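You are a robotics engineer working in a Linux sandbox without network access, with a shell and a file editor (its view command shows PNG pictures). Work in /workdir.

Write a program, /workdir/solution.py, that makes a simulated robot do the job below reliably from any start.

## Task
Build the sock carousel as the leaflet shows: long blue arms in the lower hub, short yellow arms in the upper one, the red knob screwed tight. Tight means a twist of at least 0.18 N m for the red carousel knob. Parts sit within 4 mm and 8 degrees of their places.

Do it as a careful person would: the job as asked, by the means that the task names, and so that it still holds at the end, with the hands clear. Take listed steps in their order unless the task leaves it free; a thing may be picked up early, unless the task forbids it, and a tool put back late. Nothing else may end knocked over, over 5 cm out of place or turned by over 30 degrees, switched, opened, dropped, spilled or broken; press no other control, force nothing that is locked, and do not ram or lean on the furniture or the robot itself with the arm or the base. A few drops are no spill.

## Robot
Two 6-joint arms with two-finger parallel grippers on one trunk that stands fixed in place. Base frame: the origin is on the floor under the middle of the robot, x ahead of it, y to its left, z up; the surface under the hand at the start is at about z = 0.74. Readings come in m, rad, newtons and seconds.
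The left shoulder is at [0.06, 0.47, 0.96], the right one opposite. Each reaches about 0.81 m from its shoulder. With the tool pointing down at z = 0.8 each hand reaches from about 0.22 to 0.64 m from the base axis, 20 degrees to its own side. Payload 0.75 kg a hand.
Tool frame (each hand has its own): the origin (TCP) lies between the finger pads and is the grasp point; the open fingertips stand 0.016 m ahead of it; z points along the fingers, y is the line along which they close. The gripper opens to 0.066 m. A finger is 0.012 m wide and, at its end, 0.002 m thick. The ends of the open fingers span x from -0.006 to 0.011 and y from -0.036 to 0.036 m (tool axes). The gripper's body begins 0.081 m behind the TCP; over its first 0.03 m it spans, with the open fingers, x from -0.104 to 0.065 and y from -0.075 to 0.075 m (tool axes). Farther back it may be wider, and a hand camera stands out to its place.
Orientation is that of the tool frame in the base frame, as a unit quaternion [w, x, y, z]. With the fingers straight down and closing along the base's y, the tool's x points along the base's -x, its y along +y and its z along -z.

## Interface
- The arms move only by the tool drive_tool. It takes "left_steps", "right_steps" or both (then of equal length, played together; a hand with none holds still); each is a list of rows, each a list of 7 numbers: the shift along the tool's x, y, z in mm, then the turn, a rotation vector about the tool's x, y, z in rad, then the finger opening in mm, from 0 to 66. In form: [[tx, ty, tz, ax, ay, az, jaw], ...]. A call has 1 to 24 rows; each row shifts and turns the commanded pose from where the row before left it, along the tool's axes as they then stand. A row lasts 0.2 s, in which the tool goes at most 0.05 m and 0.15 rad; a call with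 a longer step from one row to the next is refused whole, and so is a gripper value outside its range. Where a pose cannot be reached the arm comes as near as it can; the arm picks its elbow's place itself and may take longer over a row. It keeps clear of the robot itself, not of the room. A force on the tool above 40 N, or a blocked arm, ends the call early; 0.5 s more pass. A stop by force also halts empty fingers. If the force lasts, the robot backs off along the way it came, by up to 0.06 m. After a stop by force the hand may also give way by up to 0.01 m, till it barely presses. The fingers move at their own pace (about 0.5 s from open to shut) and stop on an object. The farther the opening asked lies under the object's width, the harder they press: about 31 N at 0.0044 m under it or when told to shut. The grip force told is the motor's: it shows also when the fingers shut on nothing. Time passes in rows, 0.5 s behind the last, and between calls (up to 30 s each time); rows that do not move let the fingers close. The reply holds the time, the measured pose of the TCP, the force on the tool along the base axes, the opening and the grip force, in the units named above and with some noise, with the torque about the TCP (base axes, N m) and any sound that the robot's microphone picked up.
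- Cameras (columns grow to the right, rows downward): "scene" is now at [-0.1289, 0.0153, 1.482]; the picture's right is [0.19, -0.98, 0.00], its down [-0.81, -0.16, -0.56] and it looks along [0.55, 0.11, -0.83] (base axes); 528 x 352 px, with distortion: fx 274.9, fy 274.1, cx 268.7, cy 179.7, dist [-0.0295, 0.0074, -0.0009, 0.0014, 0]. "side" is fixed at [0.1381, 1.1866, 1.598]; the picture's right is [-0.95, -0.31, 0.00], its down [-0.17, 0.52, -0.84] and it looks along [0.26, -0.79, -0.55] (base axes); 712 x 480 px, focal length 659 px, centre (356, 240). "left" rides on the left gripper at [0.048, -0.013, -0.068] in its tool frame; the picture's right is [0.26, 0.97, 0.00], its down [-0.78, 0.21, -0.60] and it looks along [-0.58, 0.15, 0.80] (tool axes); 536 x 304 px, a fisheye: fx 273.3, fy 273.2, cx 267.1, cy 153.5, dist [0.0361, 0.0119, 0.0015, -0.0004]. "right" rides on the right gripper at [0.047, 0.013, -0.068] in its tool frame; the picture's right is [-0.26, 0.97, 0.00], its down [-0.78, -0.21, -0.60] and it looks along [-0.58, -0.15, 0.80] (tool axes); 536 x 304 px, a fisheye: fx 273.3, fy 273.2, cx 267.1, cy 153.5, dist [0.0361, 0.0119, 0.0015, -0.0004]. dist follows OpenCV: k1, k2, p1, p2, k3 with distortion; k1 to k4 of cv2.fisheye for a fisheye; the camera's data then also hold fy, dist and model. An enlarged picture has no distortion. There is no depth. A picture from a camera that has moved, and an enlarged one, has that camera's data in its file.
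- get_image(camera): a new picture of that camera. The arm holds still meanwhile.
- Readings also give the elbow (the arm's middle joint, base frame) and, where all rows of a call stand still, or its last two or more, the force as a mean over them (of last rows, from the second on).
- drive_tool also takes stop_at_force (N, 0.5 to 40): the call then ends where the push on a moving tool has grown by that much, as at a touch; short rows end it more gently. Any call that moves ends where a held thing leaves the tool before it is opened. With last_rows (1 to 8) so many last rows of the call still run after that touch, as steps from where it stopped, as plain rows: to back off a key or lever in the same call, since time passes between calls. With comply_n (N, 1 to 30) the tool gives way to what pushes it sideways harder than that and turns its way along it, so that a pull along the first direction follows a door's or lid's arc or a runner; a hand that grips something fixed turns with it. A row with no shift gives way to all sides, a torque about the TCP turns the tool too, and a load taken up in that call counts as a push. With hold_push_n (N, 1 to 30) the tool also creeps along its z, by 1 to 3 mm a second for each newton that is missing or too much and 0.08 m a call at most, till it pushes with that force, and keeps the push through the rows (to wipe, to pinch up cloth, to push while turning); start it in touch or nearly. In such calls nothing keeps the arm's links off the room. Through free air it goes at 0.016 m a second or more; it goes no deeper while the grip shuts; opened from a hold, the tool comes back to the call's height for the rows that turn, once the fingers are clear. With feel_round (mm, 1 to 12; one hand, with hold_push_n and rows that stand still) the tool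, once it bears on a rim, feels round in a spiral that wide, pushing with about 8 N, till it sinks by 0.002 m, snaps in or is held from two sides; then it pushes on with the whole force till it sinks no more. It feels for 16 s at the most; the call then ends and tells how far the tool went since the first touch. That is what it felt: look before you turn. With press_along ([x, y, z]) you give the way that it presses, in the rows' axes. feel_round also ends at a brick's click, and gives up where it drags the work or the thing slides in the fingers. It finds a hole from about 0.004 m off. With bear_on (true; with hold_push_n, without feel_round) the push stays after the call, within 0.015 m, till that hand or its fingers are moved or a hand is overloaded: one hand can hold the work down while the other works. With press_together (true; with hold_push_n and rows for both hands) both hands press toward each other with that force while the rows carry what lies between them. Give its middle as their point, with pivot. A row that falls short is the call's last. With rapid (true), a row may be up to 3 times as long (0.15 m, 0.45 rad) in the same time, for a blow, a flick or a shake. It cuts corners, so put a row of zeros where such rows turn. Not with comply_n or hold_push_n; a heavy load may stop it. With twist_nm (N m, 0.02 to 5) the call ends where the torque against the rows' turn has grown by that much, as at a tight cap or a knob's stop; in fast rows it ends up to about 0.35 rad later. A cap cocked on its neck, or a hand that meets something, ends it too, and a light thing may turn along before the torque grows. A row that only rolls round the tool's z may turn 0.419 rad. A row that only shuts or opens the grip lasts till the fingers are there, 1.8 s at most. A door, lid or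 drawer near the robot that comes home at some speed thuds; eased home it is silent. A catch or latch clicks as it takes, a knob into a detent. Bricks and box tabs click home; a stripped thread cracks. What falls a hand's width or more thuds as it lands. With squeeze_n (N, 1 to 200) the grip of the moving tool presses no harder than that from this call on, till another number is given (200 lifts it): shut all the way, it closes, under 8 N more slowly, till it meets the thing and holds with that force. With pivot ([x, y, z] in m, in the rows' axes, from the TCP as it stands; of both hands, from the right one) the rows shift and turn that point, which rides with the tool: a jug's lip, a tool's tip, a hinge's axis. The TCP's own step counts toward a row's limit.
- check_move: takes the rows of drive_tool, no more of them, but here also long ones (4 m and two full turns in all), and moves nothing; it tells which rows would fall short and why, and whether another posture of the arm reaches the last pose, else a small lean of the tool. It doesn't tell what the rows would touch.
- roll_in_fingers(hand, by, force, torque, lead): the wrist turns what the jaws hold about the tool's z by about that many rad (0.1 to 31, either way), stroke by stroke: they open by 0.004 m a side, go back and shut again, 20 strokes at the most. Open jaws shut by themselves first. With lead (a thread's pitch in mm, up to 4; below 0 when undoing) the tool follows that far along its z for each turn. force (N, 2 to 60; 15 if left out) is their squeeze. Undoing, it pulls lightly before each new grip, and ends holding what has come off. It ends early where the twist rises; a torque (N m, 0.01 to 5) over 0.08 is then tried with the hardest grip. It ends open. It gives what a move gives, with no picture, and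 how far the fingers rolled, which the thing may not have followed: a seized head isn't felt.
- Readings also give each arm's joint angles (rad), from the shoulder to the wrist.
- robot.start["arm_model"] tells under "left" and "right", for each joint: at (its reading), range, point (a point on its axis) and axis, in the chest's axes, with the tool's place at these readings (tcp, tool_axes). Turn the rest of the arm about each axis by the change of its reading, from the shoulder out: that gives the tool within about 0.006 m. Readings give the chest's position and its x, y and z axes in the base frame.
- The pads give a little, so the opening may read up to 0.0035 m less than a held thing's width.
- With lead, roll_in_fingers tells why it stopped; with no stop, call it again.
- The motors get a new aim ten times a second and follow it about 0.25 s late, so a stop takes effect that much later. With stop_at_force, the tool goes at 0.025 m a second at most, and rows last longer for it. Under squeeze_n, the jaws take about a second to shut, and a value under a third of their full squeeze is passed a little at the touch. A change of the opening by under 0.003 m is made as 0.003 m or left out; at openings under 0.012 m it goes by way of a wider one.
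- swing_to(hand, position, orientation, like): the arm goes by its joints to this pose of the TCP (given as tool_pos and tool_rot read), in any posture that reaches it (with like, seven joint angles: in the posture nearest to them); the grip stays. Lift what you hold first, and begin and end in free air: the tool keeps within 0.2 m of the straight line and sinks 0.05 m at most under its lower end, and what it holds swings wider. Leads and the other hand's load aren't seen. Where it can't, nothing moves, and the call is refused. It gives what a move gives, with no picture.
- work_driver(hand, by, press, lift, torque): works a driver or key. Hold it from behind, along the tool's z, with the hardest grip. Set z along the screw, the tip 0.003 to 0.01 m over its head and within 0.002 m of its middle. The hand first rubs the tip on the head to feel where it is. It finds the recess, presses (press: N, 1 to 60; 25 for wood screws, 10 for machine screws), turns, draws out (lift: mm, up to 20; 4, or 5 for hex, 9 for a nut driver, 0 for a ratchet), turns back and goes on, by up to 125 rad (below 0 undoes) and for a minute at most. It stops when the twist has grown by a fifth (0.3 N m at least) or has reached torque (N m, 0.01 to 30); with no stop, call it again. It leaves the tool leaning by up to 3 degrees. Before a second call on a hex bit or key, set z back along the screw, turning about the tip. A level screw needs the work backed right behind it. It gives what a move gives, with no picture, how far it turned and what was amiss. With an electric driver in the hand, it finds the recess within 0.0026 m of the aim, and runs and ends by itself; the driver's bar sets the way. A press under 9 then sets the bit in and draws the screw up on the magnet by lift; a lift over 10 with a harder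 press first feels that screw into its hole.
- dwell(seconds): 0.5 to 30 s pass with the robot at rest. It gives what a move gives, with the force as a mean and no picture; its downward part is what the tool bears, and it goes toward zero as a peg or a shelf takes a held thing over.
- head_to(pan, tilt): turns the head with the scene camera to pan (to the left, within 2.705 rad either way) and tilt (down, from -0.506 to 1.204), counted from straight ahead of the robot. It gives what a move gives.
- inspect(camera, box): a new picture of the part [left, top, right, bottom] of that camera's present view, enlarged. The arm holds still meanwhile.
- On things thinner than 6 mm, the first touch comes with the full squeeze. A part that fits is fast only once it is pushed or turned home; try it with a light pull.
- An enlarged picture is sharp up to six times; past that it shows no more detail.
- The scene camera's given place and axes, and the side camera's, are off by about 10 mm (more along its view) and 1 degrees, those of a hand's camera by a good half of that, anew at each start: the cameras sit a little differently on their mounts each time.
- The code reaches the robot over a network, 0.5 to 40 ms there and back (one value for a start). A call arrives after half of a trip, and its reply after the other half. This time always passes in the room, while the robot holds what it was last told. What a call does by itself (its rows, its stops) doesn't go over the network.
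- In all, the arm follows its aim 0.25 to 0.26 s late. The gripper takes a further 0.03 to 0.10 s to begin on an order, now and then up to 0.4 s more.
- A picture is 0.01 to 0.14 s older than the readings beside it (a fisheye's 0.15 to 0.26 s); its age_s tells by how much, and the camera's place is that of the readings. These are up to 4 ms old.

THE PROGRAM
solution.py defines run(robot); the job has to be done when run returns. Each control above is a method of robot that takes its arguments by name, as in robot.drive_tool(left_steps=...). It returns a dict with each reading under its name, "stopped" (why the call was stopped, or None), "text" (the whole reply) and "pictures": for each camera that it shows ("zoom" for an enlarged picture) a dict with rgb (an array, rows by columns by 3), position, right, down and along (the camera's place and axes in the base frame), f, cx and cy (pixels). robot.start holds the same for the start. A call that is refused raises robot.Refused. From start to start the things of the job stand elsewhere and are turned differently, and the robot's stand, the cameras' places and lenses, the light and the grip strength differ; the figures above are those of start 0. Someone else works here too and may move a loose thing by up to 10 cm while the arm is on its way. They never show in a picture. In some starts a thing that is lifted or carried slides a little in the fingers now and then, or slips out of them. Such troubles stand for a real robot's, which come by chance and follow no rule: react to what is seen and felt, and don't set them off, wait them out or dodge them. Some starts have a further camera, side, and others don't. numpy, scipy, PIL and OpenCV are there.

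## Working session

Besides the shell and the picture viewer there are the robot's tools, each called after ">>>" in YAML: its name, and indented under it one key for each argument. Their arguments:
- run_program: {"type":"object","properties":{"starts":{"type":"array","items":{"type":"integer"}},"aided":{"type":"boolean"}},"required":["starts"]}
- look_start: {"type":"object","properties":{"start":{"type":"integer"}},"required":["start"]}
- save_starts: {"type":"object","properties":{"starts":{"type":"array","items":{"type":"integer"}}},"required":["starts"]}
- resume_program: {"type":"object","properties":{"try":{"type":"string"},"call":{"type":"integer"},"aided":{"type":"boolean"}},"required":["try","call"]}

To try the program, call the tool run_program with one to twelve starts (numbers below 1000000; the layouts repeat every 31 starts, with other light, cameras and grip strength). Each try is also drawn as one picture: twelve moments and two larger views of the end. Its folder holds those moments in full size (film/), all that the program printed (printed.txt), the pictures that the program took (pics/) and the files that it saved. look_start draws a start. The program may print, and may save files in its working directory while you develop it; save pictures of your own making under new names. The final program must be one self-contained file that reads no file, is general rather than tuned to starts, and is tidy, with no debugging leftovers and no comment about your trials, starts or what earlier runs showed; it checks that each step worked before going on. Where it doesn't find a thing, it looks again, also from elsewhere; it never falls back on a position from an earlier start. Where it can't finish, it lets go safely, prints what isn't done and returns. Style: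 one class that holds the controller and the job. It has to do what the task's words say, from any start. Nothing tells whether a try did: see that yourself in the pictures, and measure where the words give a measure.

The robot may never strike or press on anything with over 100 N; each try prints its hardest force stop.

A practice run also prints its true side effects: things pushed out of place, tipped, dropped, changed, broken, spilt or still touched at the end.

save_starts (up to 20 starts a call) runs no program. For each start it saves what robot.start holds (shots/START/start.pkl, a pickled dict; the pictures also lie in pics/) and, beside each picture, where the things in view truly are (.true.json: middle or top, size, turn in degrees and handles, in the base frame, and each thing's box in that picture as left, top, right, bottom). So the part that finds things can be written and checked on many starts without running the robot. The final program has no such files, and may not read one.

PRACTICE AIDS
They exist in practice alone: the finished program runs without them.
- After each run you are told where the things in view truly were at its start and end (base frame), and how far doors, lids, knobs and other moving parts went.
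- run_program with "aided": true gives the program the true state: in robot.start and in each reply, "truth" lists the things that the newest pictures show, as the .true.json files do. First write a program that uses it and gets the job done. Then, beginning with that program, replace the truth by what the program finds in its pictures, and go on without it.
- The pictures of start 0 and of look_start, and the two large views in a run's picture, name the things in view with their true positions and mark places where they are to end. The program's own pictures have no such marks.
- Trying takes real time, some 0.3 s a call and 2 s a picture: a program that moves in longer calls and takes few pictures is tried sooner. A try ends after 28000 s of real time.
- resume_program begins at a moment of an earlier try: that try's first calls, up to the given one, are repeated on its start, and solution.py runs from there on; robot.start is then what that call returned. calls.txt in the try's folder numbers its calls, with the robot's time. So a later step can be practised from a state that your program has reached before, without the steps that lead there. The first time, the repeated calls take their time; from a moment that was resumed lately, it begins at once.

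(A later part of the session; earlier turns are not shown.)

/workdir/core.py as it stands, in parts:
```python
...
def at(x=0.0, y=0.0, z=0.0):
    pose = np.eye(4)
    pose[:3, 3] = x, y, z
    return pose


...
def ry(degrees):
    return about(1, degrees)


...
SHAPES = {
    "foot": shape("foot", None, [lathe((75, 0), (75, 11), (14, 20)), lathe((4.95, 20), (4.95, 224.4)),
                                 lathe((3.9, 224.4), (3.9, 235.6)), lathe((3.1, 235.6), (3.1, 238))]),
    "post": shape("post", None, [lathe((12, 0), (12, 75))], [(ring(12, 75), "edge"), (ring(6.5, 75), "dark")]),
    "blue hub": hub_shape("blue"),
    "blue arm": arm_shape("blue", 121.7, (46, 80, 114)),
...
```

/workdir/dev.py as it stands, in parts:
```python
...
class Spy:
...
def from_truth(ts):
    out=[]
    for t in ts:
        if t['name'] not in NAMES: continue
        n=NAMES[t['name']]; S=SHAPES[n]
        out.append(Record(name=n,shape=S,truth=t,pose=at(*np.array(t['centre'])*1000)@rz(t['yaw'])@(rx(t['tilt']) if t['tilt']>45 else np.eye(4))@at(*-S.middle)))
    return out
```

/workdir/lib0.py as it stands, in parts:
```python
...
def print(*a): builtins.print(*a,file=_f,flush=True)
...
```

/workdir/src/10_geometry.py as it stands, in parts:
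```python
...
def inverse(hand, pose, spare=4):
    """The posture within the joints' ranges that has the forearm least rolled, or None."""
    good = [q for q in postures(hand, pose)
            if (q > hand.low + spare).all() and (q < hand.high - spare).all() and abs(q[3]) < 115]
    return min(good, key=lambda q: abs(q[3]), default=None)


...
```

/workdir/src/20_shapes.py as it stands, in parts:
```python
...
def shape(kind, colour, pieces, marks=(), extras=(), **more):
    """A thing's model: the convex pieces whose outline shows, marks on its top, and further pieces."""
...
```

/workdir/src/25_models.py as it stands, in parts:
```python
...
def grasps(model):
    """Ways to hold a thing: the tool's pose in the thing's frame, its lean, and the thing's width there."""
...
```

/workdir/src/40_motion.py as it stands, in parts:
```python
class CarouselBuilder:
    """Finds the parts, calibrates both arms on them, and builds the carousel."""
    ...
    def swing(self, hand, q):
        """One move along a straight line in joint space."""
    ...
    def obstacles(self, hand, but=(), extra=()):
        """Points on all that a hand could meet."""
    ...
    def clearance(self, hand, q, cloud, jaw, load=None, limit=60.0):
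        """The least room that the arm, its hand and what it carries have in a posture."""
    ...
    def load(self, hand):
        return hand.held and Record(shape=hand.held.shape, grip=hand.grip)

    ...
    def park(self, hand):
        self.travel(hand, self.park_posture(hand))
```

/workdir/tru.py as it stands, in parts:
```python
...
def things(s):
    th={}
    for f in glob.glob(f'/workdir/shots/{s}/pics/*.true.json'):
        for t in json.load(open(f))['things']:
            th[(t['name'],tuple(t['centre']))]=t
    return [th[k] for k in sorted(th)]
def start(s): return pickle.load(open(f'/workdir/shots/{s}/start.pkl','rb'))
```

```bash
cd /workdir; cat src/55_calibrating.py src/70_handling.py dev.py exp.py tru.py solution.py
```

```text
    # ------------------------------------------------------------------------ calibrating

    def camera(self, hand, read):
        return forward(hand, read + hand.offset) @ hand.mount

    def record(self, thing, shot):
        """Keeps where one picture shows a thing, as seen from the camera."""
        seen = Record(shape=thing.shape, pose=thing.pose)
        still = Record(**{**vars(shot), "doubt": (0.01, 0.001)})
        covariance = fit([seen], [spread(10, 10)], [still], (3, 2))
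        if seen.match > 0.6:
            lever = adjoint(inv(shot.pose) @ seen.pose)
            covariance += lever @ np.diag(spread(0.2, 0.1) ** 2) @ lever.T
            self.sightings.append(Record(hand=shot.hand, read=shot.read, relative=inv(still.pose) @ seen.pose,
                                         weight=inv(np.linalg.cholesky(covariance)), place=thing.place))

    def calibrate(self):
        """Finds the joint offsets and camera mounts with which all sightings of each thing agree."""
        places = list({id(sighting.place): sighting.place for sighting in self.sightings}.values())
        first = {id(body): 12 * k for k, body in enumerate(self.hands)}
        first.update({id(place): 24 + 6 * k for k, place in enumerate(places)})
        stiffness = np.concatenate([[0.6, 0.6, 0.6, 2, 2, 2], spread(7, 0.6)] * 2 + [spread(100, 30)] * len(places)) ** -2.0
        for tolerance in 1e5, 1e3, 100, 30, 30:
            normal, pull = np.diag(stiffness), np.zeros(len(stiffness))
            pull[:24] = stiffness[:24] * np.concatenate([np.r_[-hand.offset, gap(hand.mount, hand.nominal)]
                                                         for hand in self.hands])
            for place in places:
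                if place.flat:
                    index = first[id(place)] + np.array([2, 3, 4])
                    weights = np.array([2, 0.002, 0.002]) ** -2.0
                    normal[index, index] += weights
                    pull[index] += weights * (TABLE - place.pose[2, 3], -place.pose[2, 1], place.pose[2, 0])
            for sighting in self.sightings:
                hand, relative = sighting.hand, sighting.relative
                miss = sighting.weight @ gap(self.camera(hand, sighting.read) @ relative, sighting.place.pose)
                slopes = sighting.weight @ np.c_[adjoint(hand.mount @ relative) @ jacobian(hand, sighting.read + hand.offset),
                                                 adjoint(relative), -np.eye(6)]
                index = np.r_[first[id(hand)] + np.arange(12), first[id(sighting.place)] + np.arange(6)]
                sighting.miss, trust = norm(miss), 1 / (1 + miss @ miss / tolerance)
                normal[np.ix_(index, index)] += trust * slopes.T @ slopes
                pull[index] += trust * slopes.T @ miss
            steps = np.linalg.solve(normal, pull).reshape(-1, 6)
            for hand, offset, mount in zip(self.hands, steps[0:4:2], steps[1:4:2]):
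                hand.offset, hand.mount = hand.offset + offset, nudge(hand.mount, mount)
                self.update(hand)
            for place, step in zip(places, steps[4:]):
                place.pose = nudge(place.pose, step)

    def calibrate_on(self, hand, hub):
        """Looks at a hub from all round, and calibrates the hand after each look."""
        home = heading(hand.shoulder - hub.pose[:3, 3])
        hub.place, turns = Record(pose=hub.pose, flat=False), range(0, 72, 9)
        for turn, rise, roll in (0, 70, 0), (0, 80, -110), (50, 45, 0), (0, 35, 0), (-50, 45, 0), (0, 80, 110):
            shot = self.look(hand, carry(hub.pose, hub.shape.key), 130, home + turn, rise, 15 + 3 * len(turns), roll=roll)
            seen = Record(shape=hub.shape, pose=hub.pose, place=hub.place)
            if shot and self.locate(seen, [shot], 40, turns) > 0.7:
                if len(turns) > 1:
                    hub.place.pose, turns = seen.pose, (0,)
                self.record(seen, shot)
                self.calibrate()
                hub.pose = hub.place.pose

    # ------------------------------------------------------------------------ handling

    def fine(self, hand, pose):
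        """The posture for a tool pose if it is one in which the arm can be guided finely."""
        q = inverse(hand, pose, 6)
        return q if q is not None and abs(q[4]) > 14 and q[2] > 24 else None

    def sweep(self, hand, q, goal, cloud, jaw, load=None, pitch=10):
        """The least room along a straight move, and the posture at its end."""
        path = self.line(hand, q, goal, pitch)
        if path is None:
            return -np.inf, q
        return min(self.clearance(hand, step, cloud, jaw, load, 8) for step in path), path[-1]

    def reach_for(self, hand, thing, grasp, cloud):
        """How to get to a grasp and lift the thing: the room there is, the opening and the pose before it."""
        tool = thing.pose @ grasp.tool
        q = inverse(hand, tool, 6)
        if q is None or self.line(hand, q, at(z=45) @ tool, 15) is None:
            return None
        own = carry(thing.pose, thing.shape.points)
        for jaw in sorted({min(66, grasp.width + spare) for spare in (20, 13)}, reverse=True):
            room = self.clearance(hand, q, cloud, jaw, None, 8)
            if room < 0.3 or self.clearance(hand, q, own, jaw, None, 8) < 0.5:
                continue
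            for back in at(z=40) @ tool, tool @ at(z=-45), at(z=30) @ tool @ at(z=-25):
                way, above = self.sweep(hand, q, back, np.vstack([cloud, own]), jaw)
                if way > 0.5:
                    return Record(grasp=grasp, room=room, jaw=jaw, above=above, q=q)
        return None

    def approach(self, hand, tool, via):
        """Brings the empty hand from above a pose to it; gives how far it stays off."""
        tip = np.array([0.0, 0, 10])
        back = unit(via - tool[:3, 3])
        self.glide(hand, at(*back * 22) @ tool)
        for rest in 17, 8, 0:
            miss = self.creep(hand, tip, carry(tool, tip) + back * rest)
            if norm(miss) > 1.5:
                miss = self.creep(hand, tip, carry(tool, tip) + back * (rest - 1))
            if norm(miss) > 5:
                break
        return norm(carry(tool, tip) - carry(hand.pose, tip))

    def take(self, hand, thing, plan, squeeze=200):
        """Closes the hand on a thing; True if it holds it."""
        tool = thing.pose @ plan.grasp.tool
        self.travel(hand, plan.above)
        hand.jaw = plan.jaw
        if self.approach(hand, tool, forward(hand, plan.above)[:3, 3]) < 4:
            self.set_jaw(hand, 0, squeeze)
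            if abs(hand.width - plan.grasp.width + 1.5) < 3.5:
                hand.held, hand.grip = thing, gripped(inv(hand.pose) @ thing.pose, plan.grasp, thing.shape)
                self.update(hand)
                return True
            self.set_jaw(hand, plan.jaw)
        self.glide(hand, forward(hand, plan.above))
        return False

    def let_go(self, hand, jaw):
        thing, hand.held = hand.held, None
        self.set_jaw(hand, jaw)
        return thing

    def withdraw(self, hand):
        """Takes the open hand away from a thing by the way that has most room."""
        cloud, tool = self.obstacles(hand), hand.pose
        level = unit(tool[:3, 2] * (1, 1, 0))
        goals = [tool @ at(z=-50), at(z=45) @ tool, at(z=25) @ tool @ at(z=-35), at(*(15 * UP - 50 * level)) @ tool,
                 tool @ at(z=-25)]
        rooms = [self.sweep(hand, hand.q, goal, cloud, hand.jaw)[0] - 0.1 * k for k, goal in enumerate(goals)]
        self.glide(hand, goals[int(np.argmax(rooms))])
"dev wrapper: logging, picture saving"
import sys,time,pickle,os,traceback; sys.path.insert(0,'/workdir')
from core import *
import core
np.set_printoptions(precision=2,suppress=True,linewidth=170)
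_f=None
def log(*a):
    global _f
    if _f is None: _f=open('log.txt','a')
    print(*a,file=_f,flush=True)
class Spy:
    def __init__(s,robot): s._r=robot; s.start=robot.start; s.Refused=robot.Refused; s.n=0; s.truth={}; s.real=0; s.t0=time.time(); s.keep(robot.start); s.last_pic=None
    def keep(s,r):
        if r.get('truth') : s.last_truth=r['truth']
    def __getattr__(s,name):
        f=getattr(s._r,name)
        def call(**k):
            t=time.time(); s.n+=1
            try: r=f(**k)
            except Exception as e: log('REFUSED',name,e); raise
            s.real+=time.time()-t; s.keep(r)
            if name=='inspect': s.last_pic=r['pictures']['zoom']
            if r.get('stopped'): log('STOP',name,r['stopped'])
            txt=[l for l in r['text'].split('\n') if not l.startswith(('time','left_','right_','chest','head pan','zoom','truth')) and 'joints allow' not in l]
            if txt and name!='inspect' and name!='get_image': log('TEXT',s.n,name,' | '.join(txt)[:400])
            return r
        return call
def draw(things,shot,im=None,col=(0,255,0)):
    if im is None: im=shot.rgb[...,::-1].astype(np.uint8).copy()
    for t in things:
        e=outline(t,shot,[o for o in things if o is not t],4)
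        for u in pixels(shot,carry(t.pose,e.points)): cv2.circle(im,tuple(np.round(u).astype(int)),0,col,-1)
    return im
def pack(shot): return dict(rgb=shot.rgb.astype(np.uint8),f=shot.f,centre=shot.centre,pose=shot.pose,hand=getattr(getattr(shot,'hand',None),'name',None),read=getattr(shot,'read',None))
def unpack(d):
    s=shot_from(dict(rgb=d['rgb'],f=d['f'],cx=d['centre'][0]+.5,cy=d['centre'][1]+.5),d['pose']); s.name=d['hand']; s.read=d['read']; return s
NAMES={'carousel foot':'foot','white carousel post':'post','blue hub':'blue hub','yellow hub':'yellow hub','long blue peg arm':'blue arm','short yellow peg arm':'yellow arm','white flanged spool':'spool','teal hub cover':'cover'}
def from_truth(ts):
    out=[]
    for t in ts:
        if t['name'] not in NAMES: continue
        n=NAMES[t['name']]; S=SHAPES[n]
        out.append(Record(name=n,shape=S,truth=t,pose=at(*np.array(t['centre'])*1000)@rz(t['yaw'])@(rx(t['tilt']) if t['tilt']>45 else np.eye(4))@at(*-S.middle)))
    return out
"dev: truth-seeded start"
from dev import *
import tru
class Dev(CarouselBuilder):
    n=0
    def snap(self,*a,**k):
        s=super().snap(*a,**k); Dev.n+=1; s.n=Dev.n; return s
    def save(self,things,shots,tag):
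        for s in shots: cv2.imwrite(f'{s.n:03d}_{tag}.jpg'.replace(' ',''),draw(things,s))
    def locate(self,thing,shots,*a,**k):
        p=thing.pose; m=super().locate(thing,shots,*a,**k); log('locate',thing.shape.kind,'%.2f'%m,thing.pose[:3,3],gap(p,thing.pose)*[1,1,1,57,57,57],'t',self.reply['time']); self.save([thing],shots,thing.shape.kind); return m
    def creep(self,hand,point,target,*a):
        e=target-carry(hand.pose,point); a0=forward(hand,hand.aim)[:3,3]; m=super().creep(hand,point,target,*a); log('  creep',e,'cmd',forward(hand,hand.aim)[:3,3]-a0,'->',m,'F',self.reply[hand.name+'_contact_force']); return m
    def glide(self,hand,goal,*a,**k):
        r=super().glide(hand,goal,*a,**k); log('  glide',r,goal[:3,3],'miss',goal[:3,3]-hand.pose[:3,3],np.degrees(gap(hand.pose,goal)[3:]),'q',hand.q.round(0),'F',self.reply[hand.name+'_contact_force'],'w %.1f'%hand.width); return r
    def set_jaw(self,hand,*a):
        p=hand.pose; super().set_jaw(hand,*a); log('  jaw',a,'%.1f'%hand.width,self.reply[hand.name+'_grasp_force'],hand.pose[:3,3]-p[:3,3])
    def get(self,name): return next(t for t in self.things if t.name==name)
def begin(robot):
    S=int(os.getcwd().split('start')[-1].split('_')[0]); r=Spy(robot); b=Dev(r); b.things=from_truth(tru.things(S%31))
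    for h in b.hands: b.swing(h,h.q)
    for h in b.hands: b.park(h)
    foot=b.get('foot'); foot.place=Record(pose=foot.pose,flat=True)
    for h,n in zip(b.hands,('blue hub','yellow hub')):
        b.calibrate_on(h,b.get(n)); home=heading(h.shoulder-foot.pose[:3,3]); K=foot.shape.key
        for pts,span,turn,rise in((K[K[:,2]<60],230,0,50),(K[K[:,2]>150],150,0,30)):
            s=b.look(h,carry(foot.pose,pts),span,home+turn,rise,20); b.locate(foot,[s],20,doubt=(8,.5)); b.record(foot,s)
        b.calibrate(); foot.pose=foot.place.pose; b.park(h)
    for n in('blue hub','yellow hub'): b.get(n).pose=b.get(n).place.pose
    log('cal',[(h.offset,gap(h.nominal,h.mount)[:3]) for h in b.hands],np.array([s.miss for s in b.sightings]))
    for t in b.things:
        if hasattr(t,'place'): log(t.name,carry(t.pose,t.shape.middle)-np.array(t.truth['centre'])*1000)
    return b
import pickle, numpy as np, json, glob
def things(s):
    th={}
    for f in glob.glob(f'/workdir/shots/{s}/pics/*.true.json'):
        for t in json.load(open(f))['things']:
            th[(t['name'],tuple(t['centre']))]=t
    return [th[k] for k in sorted(th)]
def start(s): return pickle.load(open(f'/workdir/shots/{s}/start.pkl','rb'))
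import sys; sys.path.insert(0,'/workdir')
from exp import *
def run(robot):
    b=begin(robot); foot=b.get('foot'); h=b.left; cloud=b.obstacles(h,[foot]); goal=np.array([400,70,740.]); d=(goal-foot.pose[:3,3])*(1,1,0); plans=[]
    for g in grasps(foot.shape):
        q=b.fine(h,foot.pose@g.tool); q2=b.fine(h,at(*d)@foot.pose@g.tool)
        if q is not None and q2 is not None: plans.append((abs(q[3])+abs(q2[3])+abs(g.lean-65)+g.place/3,g))
    for c,g in sorted(plans,key=lambda p:p[0]):
        plan=b.reach_for(h,foot,g,cloud)
        if plan and plan.room>5: break
    log(g.style,plan.q,plan.room,plan.jaw)
    ok=b.take(h,foot,plan); log('take',ok)
    P=h.pose; b.rest(); log('rest F',b.reply['left_contact_force'])
    for k in range(5): b.creep(h,np.zeros(3),P[:3,3]+(0,0,6))
    s=b.look(b.right,carry(foot.pose,foot.shape.key[foot.shape.key[:,2]<30]),260,-120,25); b.locate(Record(shape=foot.shape,pose=foot.pose),[s],10)
    for k in(.25,.5,.75,1): 
        for i in range(2): b.creep(h,np.zeros(3),P[:3,3]+d*k+(0,0,3))
    b.glide(h,at(*d)@P,free=False); b.let_go(h,30); b.withdraw(h); b.park(h); b.park(b.right)
```

View /workdir/start0/pics/000_scene.png

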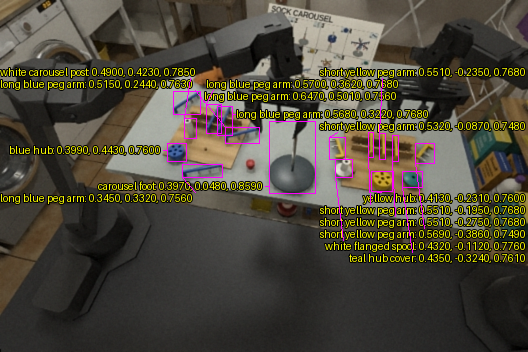

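```bash
cd /workdir; python3 -c "
import tru,numpy as np
for s in range(31):
    T=tru.things(s)
    f=[t for t in T if t['name']=='carousel foot']
    d={}
    for t in T: d.setdefault(t['name'],[]).append(t)
    def c(n): return ' '.join('(%d,%d,%d|%d)'%(*(np.array(t['centre'])*1000),t['tilt']) for t in d.get(n,[]))
    print(s,'foot',c('carousel foot'),'post',c('white carousel post'),'bh',c('blue hub'),'yh',c('yellow hub'),'sp',c('white flanged spool'),'cv',c('teal hub cover'), 'nb',len(d.get('long blue peg arm',[])),'ny',len(d.get('short yellow peg arm',[])))
print(set(t['name'] for s in range(31) for t in tru.things(s)))
"
```

```text
0 foot (397,48,859|0) post (490,423,785|0) bh (399,443,760|0) yh (413,-231,760|0) sp (432,-112,776|0) cv (435,-324,761|0) nb 5 ny 5
1 foot (512,87,859|0) post (392,381,777|0) bh (461,443,760|0) yh (485,-235,760|0) sp (385,-191,768|0) cv (504,-331,761|0) nb 5 ny 5
2 foot (487,-34,859|0) post (336,315,777|0) bh (361,418,757|10) yh (445,-292,760|0) sp (352,-161,768|0) cv (446,-365,761|0) nb 5 ny 5
3 foot (528,114,859|0) post (706,482,785|0) bh (443,526,758|12) yh (505,-200,760|0) sp (404,-241,768|0) cv (418,-327,753|0) nb 5 ny 5
4 foot (473,79,859|0) post (393,410,777|0) bh (496,521,757|10) yh (474,-251,760|0) sp (427,-174,776|0) cv (417,-341,756|24) nb 5 ny 5
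5 foot (575,78,859|0) post (474,517,777|0) bh (399,357,758|12) yh (485,-235,760|0) sp (403,-126,768|0) cv (494,-349,761|0) nb 5 ny 5
6 foot (482,6,859|0) post (436,332,785|0) bh (421,262,758|13) yh (510,-314,760|0) sp (406,-181,768|0) cv (451,-402,761|0) nb 5 ny 5
7 foot (538,75,859|0) post (549,439,785|0) bh (463,470,760|0) yh (513,-212,760|0) sp (390,-184,768|0) cv (488,-338,761|0) nb 5 ny 5
8 foot (569,87,859|0) post (689,476,785|0) bh (494,524,752|0) yh (432,-231,760|0) sp (490,-112,776|0) cv (417,-353,756|25) nb 5 ny 5
9 foot (511,71,859|0) post (404,493,777|0) bh (493,437,760|0) yh (505,-238,760|0) sp (392,-206,768|0) cv (439,-320,753|0) nb 5 ny 5
10 foot (539,-47,859|0) post (578,425,777|0) bh (505,328,760|0) yh (485,-335,760|0) sp (395,-234,768|0) cv (467,-419,761|0) nb 5 ny 5
11 foot (509,-46,859|0) post (565,279,785|0) bh (502,331,760|0) yh (505,-321,760|0) sp (469,-228,776|0) cv (493,-426,761|0) nb 5 ny 5
12 foot (533,77,859|0) post (618,495,785|0) bh (418,490,758|12) yh (476,-228,760|0) sp (419,-116,776|0) cv (479,-317,761|0) nb 5 ny 5
13 foot (525,127,859|0) post (335,515,777|0) bh (435,495,760|0) yh (431,-186,760|0) sp (353,-70,768|0) cv (409,-271,761|0) nb 5 ny 5
14 foot (577,-16,859|0) post (444,251,785|0) bh (564,397,760|0) yh (497,-339,760|0) sp (513,-216,776|0) cv (488,-427,761|0) nb 5 ny 5
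15 foot (497,-42,859|0) post (422,126,777|0) bh (412,312,757|10) yh (471,-329,760|0) sp (491,-250,776|0) cv (476,-448,761|0) nb 5 ny 5
16 foot (466,20,859|0) post (389,282,777|0) bh (457,415,760|0) yh (485,-235,760|0) sp (485,-147,776|0) cv (439,-318,761|0) nb 5 ny 5
17 foot (531,19,859|0) post (456,355,785|0) bh (522,471,760|0) yh (470,-231,760|0) sp (431,-148,776|0) cv (458,-342,761|0) nb 5 ny 5
18 foot (569,43,859|0) post (450,506,751|90) bh (433,370,760|0) yh (485,-235,760|0) sp (492,-115,776|0) cv (485,-324,761|0) nb 5 ny 5
19 foot (536,30,859|0) post (740,514,777|0) bh (415,386,757|10) yh (495,-229,760|0) sp (403,-157,768|0) cv (422,-310,753|0) nb 5 ny 5
20 foot (537,56,859|0) post (513,524,777|0) bh (485,442,760|0) yh (508,-204,760|0) sp (412,-231,768|0) cv (463,-310,761|0) nb 5 ny 5
21 foot (483,33,859|0) post (388,217,777|0) bh (487,376,760|0) yh (435,-327,760|0) sp (443,-238,776|0) cv (468,-428,761|0) nb 5 ny 5
22 foot (561,-75,859|0) post (564,380,785|0) bh (626,415,752|0) yh (437,-337,760|0) sp (390,-232,768|0) cv (506,-436,761|0) nb 5 ny 5
23 foot (532,22,859|0) post (664,496,785|0) bh (544,524,757|10) yh (491,-254,760|0) sp (454,-173,776|0) cv (500,-325,761|0) nb 5 ny 5
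24 foot (396,-51,859|0) post (351,435,777|0) bh (354,229,752|0) yh (435,-285,760|0) sp (383,-201,776|0) cv (435,-374,761|0) nb 5 ny 5
25 foot (549,65,859|0) post (412,237,777|0) bh (493,432,760|0) yh (426,-223,759|16) sp (410,-117,768|0) cv (419,-312,753|0) nb 5 ny 5
26 foot (509,81,859|0) post (490,518,777|0) bh (420,488,760|0) yh (454,-234,760|0) sp (454,-135,776|0) cv (420,-309,761|0) nb 5 ny 5
27 foot (564,76,859|0) post (476,389,785|0) bh (574,521,757|11) yh (485,-235,760|0) sp (402,-207,768|0) cv (485,-324,761|0) nb 5 ny 5
28 foot (580,114,859|0) post (391,422,777|0) bh (394,321,752|0) yh (433,-237,760|0) sp (404,-117,768|0) cv (485,-324,761|0) nb 5 ny 5
29 foot (553,54,859|0) post (488,449,785|0) bh (634,520,757|10) yh (485,-235,760|0) sp (405,-224,768|0) cv (485,-324,761|0) nb 5 ny 5
30 foot (530,76,859|0) post (392,264,777|0) bh (495,429,760|0) yh (483,-240,760|0) sp (440,-143,776|0) cv (483,-329,761|0) nb 5 ny 5
{'blue hub', 'long blue peg arm', 'white carousel post', 'teal hub cover', 'short yellow peg arm', 'white flanged spool', 'yellow hub', 'carousel foot'}
```

```bash
cd /workdir; cat build.sh; python3 -c "
from dev import *
import tru
class R: start=tru.start(0)
b=CarouselBuilder(R)
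for h in b.hands: print(h.low,h.high,h.upper,h.fore,h.tool,h.shoulder)
print(R.start['pictures']['scene'].keys())
import time
for n in ('post','blue hub','blue arm'):
    t=time.time(); g=grasps(SHAPES[n]); print(n,len(g),time.time()-t,len(SHAPES[n].points),len(SHAPES[n].key))
print(len(SHAPES['left board'].points),len(SHAPES['foot'].points))
h=b.left; q=h.q
b.things=from_truth(tru.things(0)); cloud=b.obstacles(h); print(len(cloud))
t=time.time()
for i in range(100): inverse(h,h.pose)
print('ik',(time.time()-t)*10,'ms')
q=inverse(h,at(450,400,790)@ry(180))
t=time.time()
for i in range(100): b.clearance(h,q,cloud,30,None,8)
print('clear',(time.time()-t)*10,'ms')
"; ls runs/012_start2 runs/012_start2/film | head -60
```

```text
#!/bin/sh
cd /workdir; cat src/*.py > core.py; python3 -c "import core"
[-175.01  -92.79   16.   -174.97 -105.04 -175.06] [174.99  81.21 166.8  175.03 125.96 174.94] 305.8413150638742 300.01614956531927 199.7157229664205 [ 60.1 470.1 959.9]
[-174.99  -92.78   16.   -175.03 -105.04 -174.94] [175.01  81.21 166.78 174.97 125.96 175.06] 305.8810716602124 299.9743489033687 199.81811729670557 [  60.1 -469.9  959.9]
dict_keys(['position', 'right', 'down', 'along', 'f', 'cx', 'cy', 'fy', 'dist', 'model', 'age_s', 'rgb'])
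post 624 0.009930133819580078 522 58
blue hub 624 0.010066986083984375 666 66
blue arm 600 0.010824441909790039 446 24
10083 3189
12113
ik 0.0696563720703125 ms
clear 1.290891170501709 ms
runs/012_start2:
001_hub.jpg
002_hub.jpg
003_hub.jpg
004_hub.jpg
005_hub.jpg
006_hub.jpg
007_foot.jpg
008_foot.jpg
009_hub.jpg
010_hub.jpg
011_hub.jpg
012_hub.jpg
013_hub.jpg
014_hub.jpg
015_foot.jpg
016_foot.jpg
017_foot.jpg
calls.txt
film
film.png
log.txt
pics
printed.txt
solution.py

runs/012_start2/film:
00_0s.png
01_11s.png
02_18s.png
03_30s.png
04_41s.png
05_46s.png
06_57s.png
07_64s.png
08_74s.png
09_86s.png
10_92s.png
11_97s.png
```

```bash
cd /workdir; grep -n "scene" runs/008_start0/solution.py; python3 -c "
import pickle,numpy as np,cv2
D=pickle.load(open('runs/008_start2/scene.pkl','rb'))
print(type(D),len(D))
for p in D:
    if isinstance(p,dict): print({k:(np.round(v,3) if k!='rgb' else v.shape) for k,v in p.items() if k in('f','cx','cy','rgb','position','along')})
f=1100; W,H=2100,800; cx,cy=1000,560
M=np.zeros((H,W,3),np.uint8)
for p in D:
    if p['rgb'].shape[:2]==(352,528) and p['f']<400: continue
    s=f/p['f']; A=np.array([[s,0,cx-s*(p['cx']-.5)],[0,s,cy-s*(p['cy']-.5)]])
    w=cv2.warpAffine(p['rgb'],A,(W,H)); m=cv2.warpAffine(np.ones(p['rgb'].shape[:2],np.float32),A,(W,H))>0.999
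    M[m]=w[m]
cv2.imwrite('v/a.png',M[40:720,100:2050,::-1])
"
```

```text
10:    r.get_image(camera='scene'); pics=[]
12:        for x in range(60,400,110): pics.append(r.inspect(camera='scene',box=[x,y,x+132,y+88])['pictures']['zoom'])
13:    pickle.dump(pics,open('scene.pkl','wb'))
<class 'list'> 8
{'position': array([-0.119, -0.   ,  1.492]), 'along': array([ 0.66 , -0.001, -0.751]), 'f': np.float64(1023.5), 'cx': np.float64(825.6), 'cy': np.float64(475.3), 'rgb': (354, 528, 3)}
{'position': array([-0.119, -0.   ,  1.492]), 'along': array([ 0.66 , -0.001, -0.751]), 'f': np.float64(1048.9), 'cx': np.float64(395.5), 'cy': np.float64(479.9), 'rgb': (354, 528, 3)}
{'position': array([-0.119, -0.   ,  1.492]), 'along': array([ 0.66 , -0.001, -0.751]), 'f': np.float64(1048.0), 'cx': np.float64(-44.6), 'cy': np.float64(479.9), 'rgb': (354, 528, 3)}
{'position': array([-0.119, -0.   ,  1.492]), 'along': array([ 0.66 , -0.001, -0.751]), 'f': np.float64(1024.8), 'cx': np.float64(-471.4), 'cy': np.float64(475.6), 'rgb': (354, 528, 3)}
{'position': array([-0.119, -0.   ,  1.492]), 'along': array([ 0.66 , -0.001, -0.751]), 'f': np.float64(1028.0), 'cx': np.float64(826.6), 'cy': np.float64(199.0), 'rgb': (354, 528, 3)}
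{'position': array([-0.119, -0.   ,  1.492]), 'along': array([ 0.66 , -0.001, -0.751]), 'f': np.float64(1054.2), 'cx': np.float64(395.3), 'cy': np.float64(199.6), 'rgb': (354, 528, 3)}
{'position': array([-0.119, -0.   ,  1.492]), 'along': array([ 0.66 , -0.001, -0.751]), 'f': np.float64(1051.6), 'cx': np.float64(-44.8), 'cy': np.float64(199.5), 'rgb': (354, 528, 3)}
{'position': array([-0.119, -0.   ,  1.492]), 'along': array([ 0.66 , -0.001, -0.751]), 'f': np.float64(1027.3), 'cx': np.float64(-472.6), 'cy': np.float64(198.7), 'rgb': (354, 528, 3)}
```

View /workdir/v/a.png

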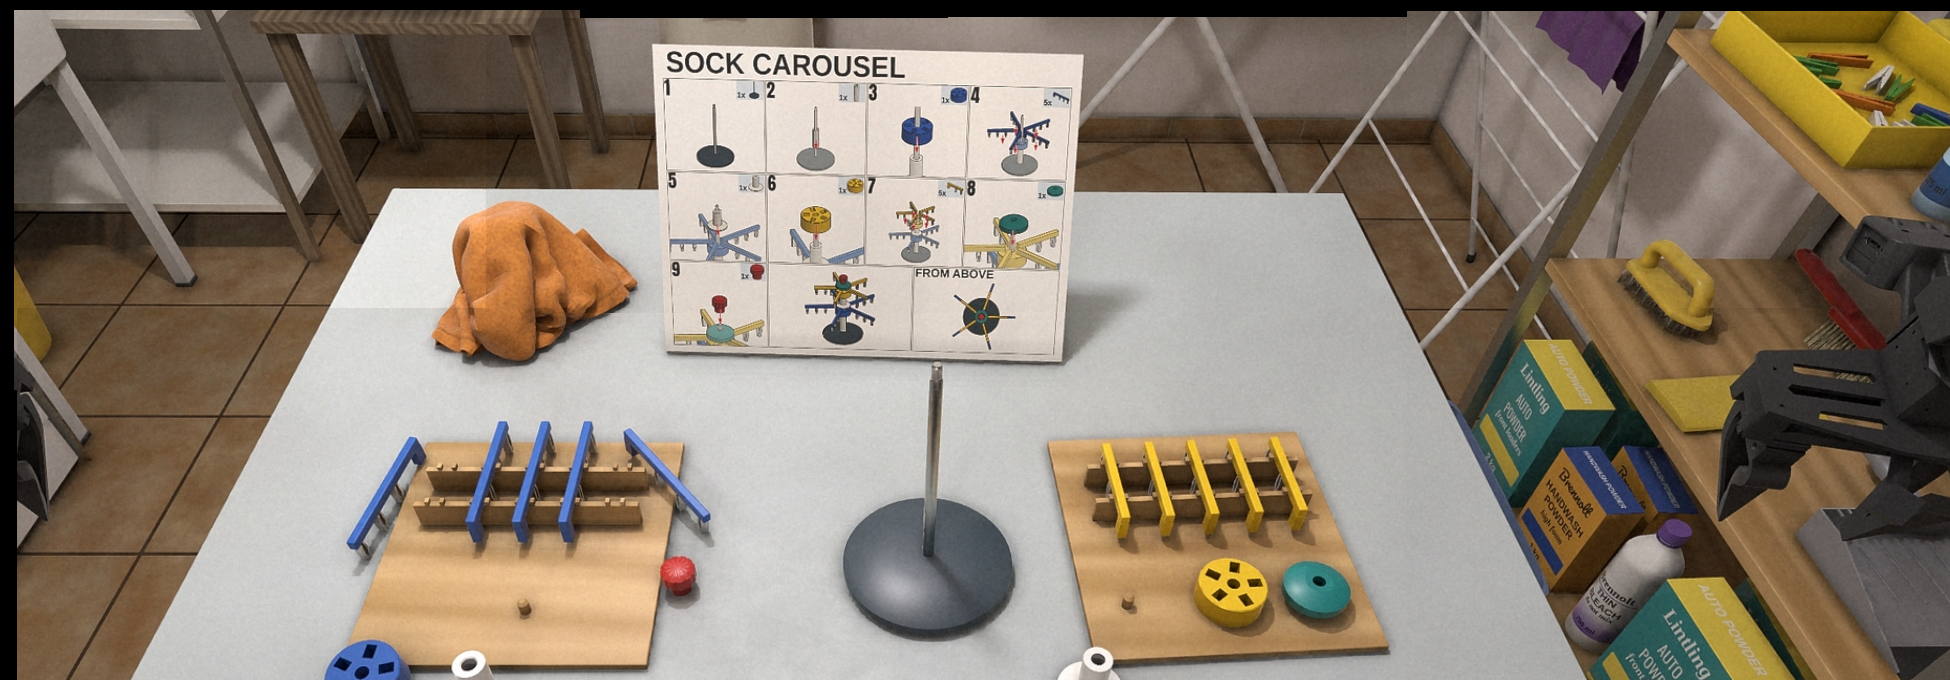

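```bash
cd /workdir; cat > solution.py <<'E'
import sys; sys.path.insert(0,'/workdir')
from dev import *
def run(robot):
    r=Spy(robot); b=CarouselBuilder(r)
    for h in b.hands: b.swing(h,h.q)
    for h in b.hands: b.park(h)
    r.head_to(pan=0,tilt=0.87); pics=[]
    for y in (36,108,180):
        for x in range(40,400,106): pics.append(r.inspect(camera='scene',box=[x,y,x+132,y+88])['pictures']['zoom'])
    pickle.dump(pics,open('scene.pkl','wb'))
E
```

```text
(no output)
```

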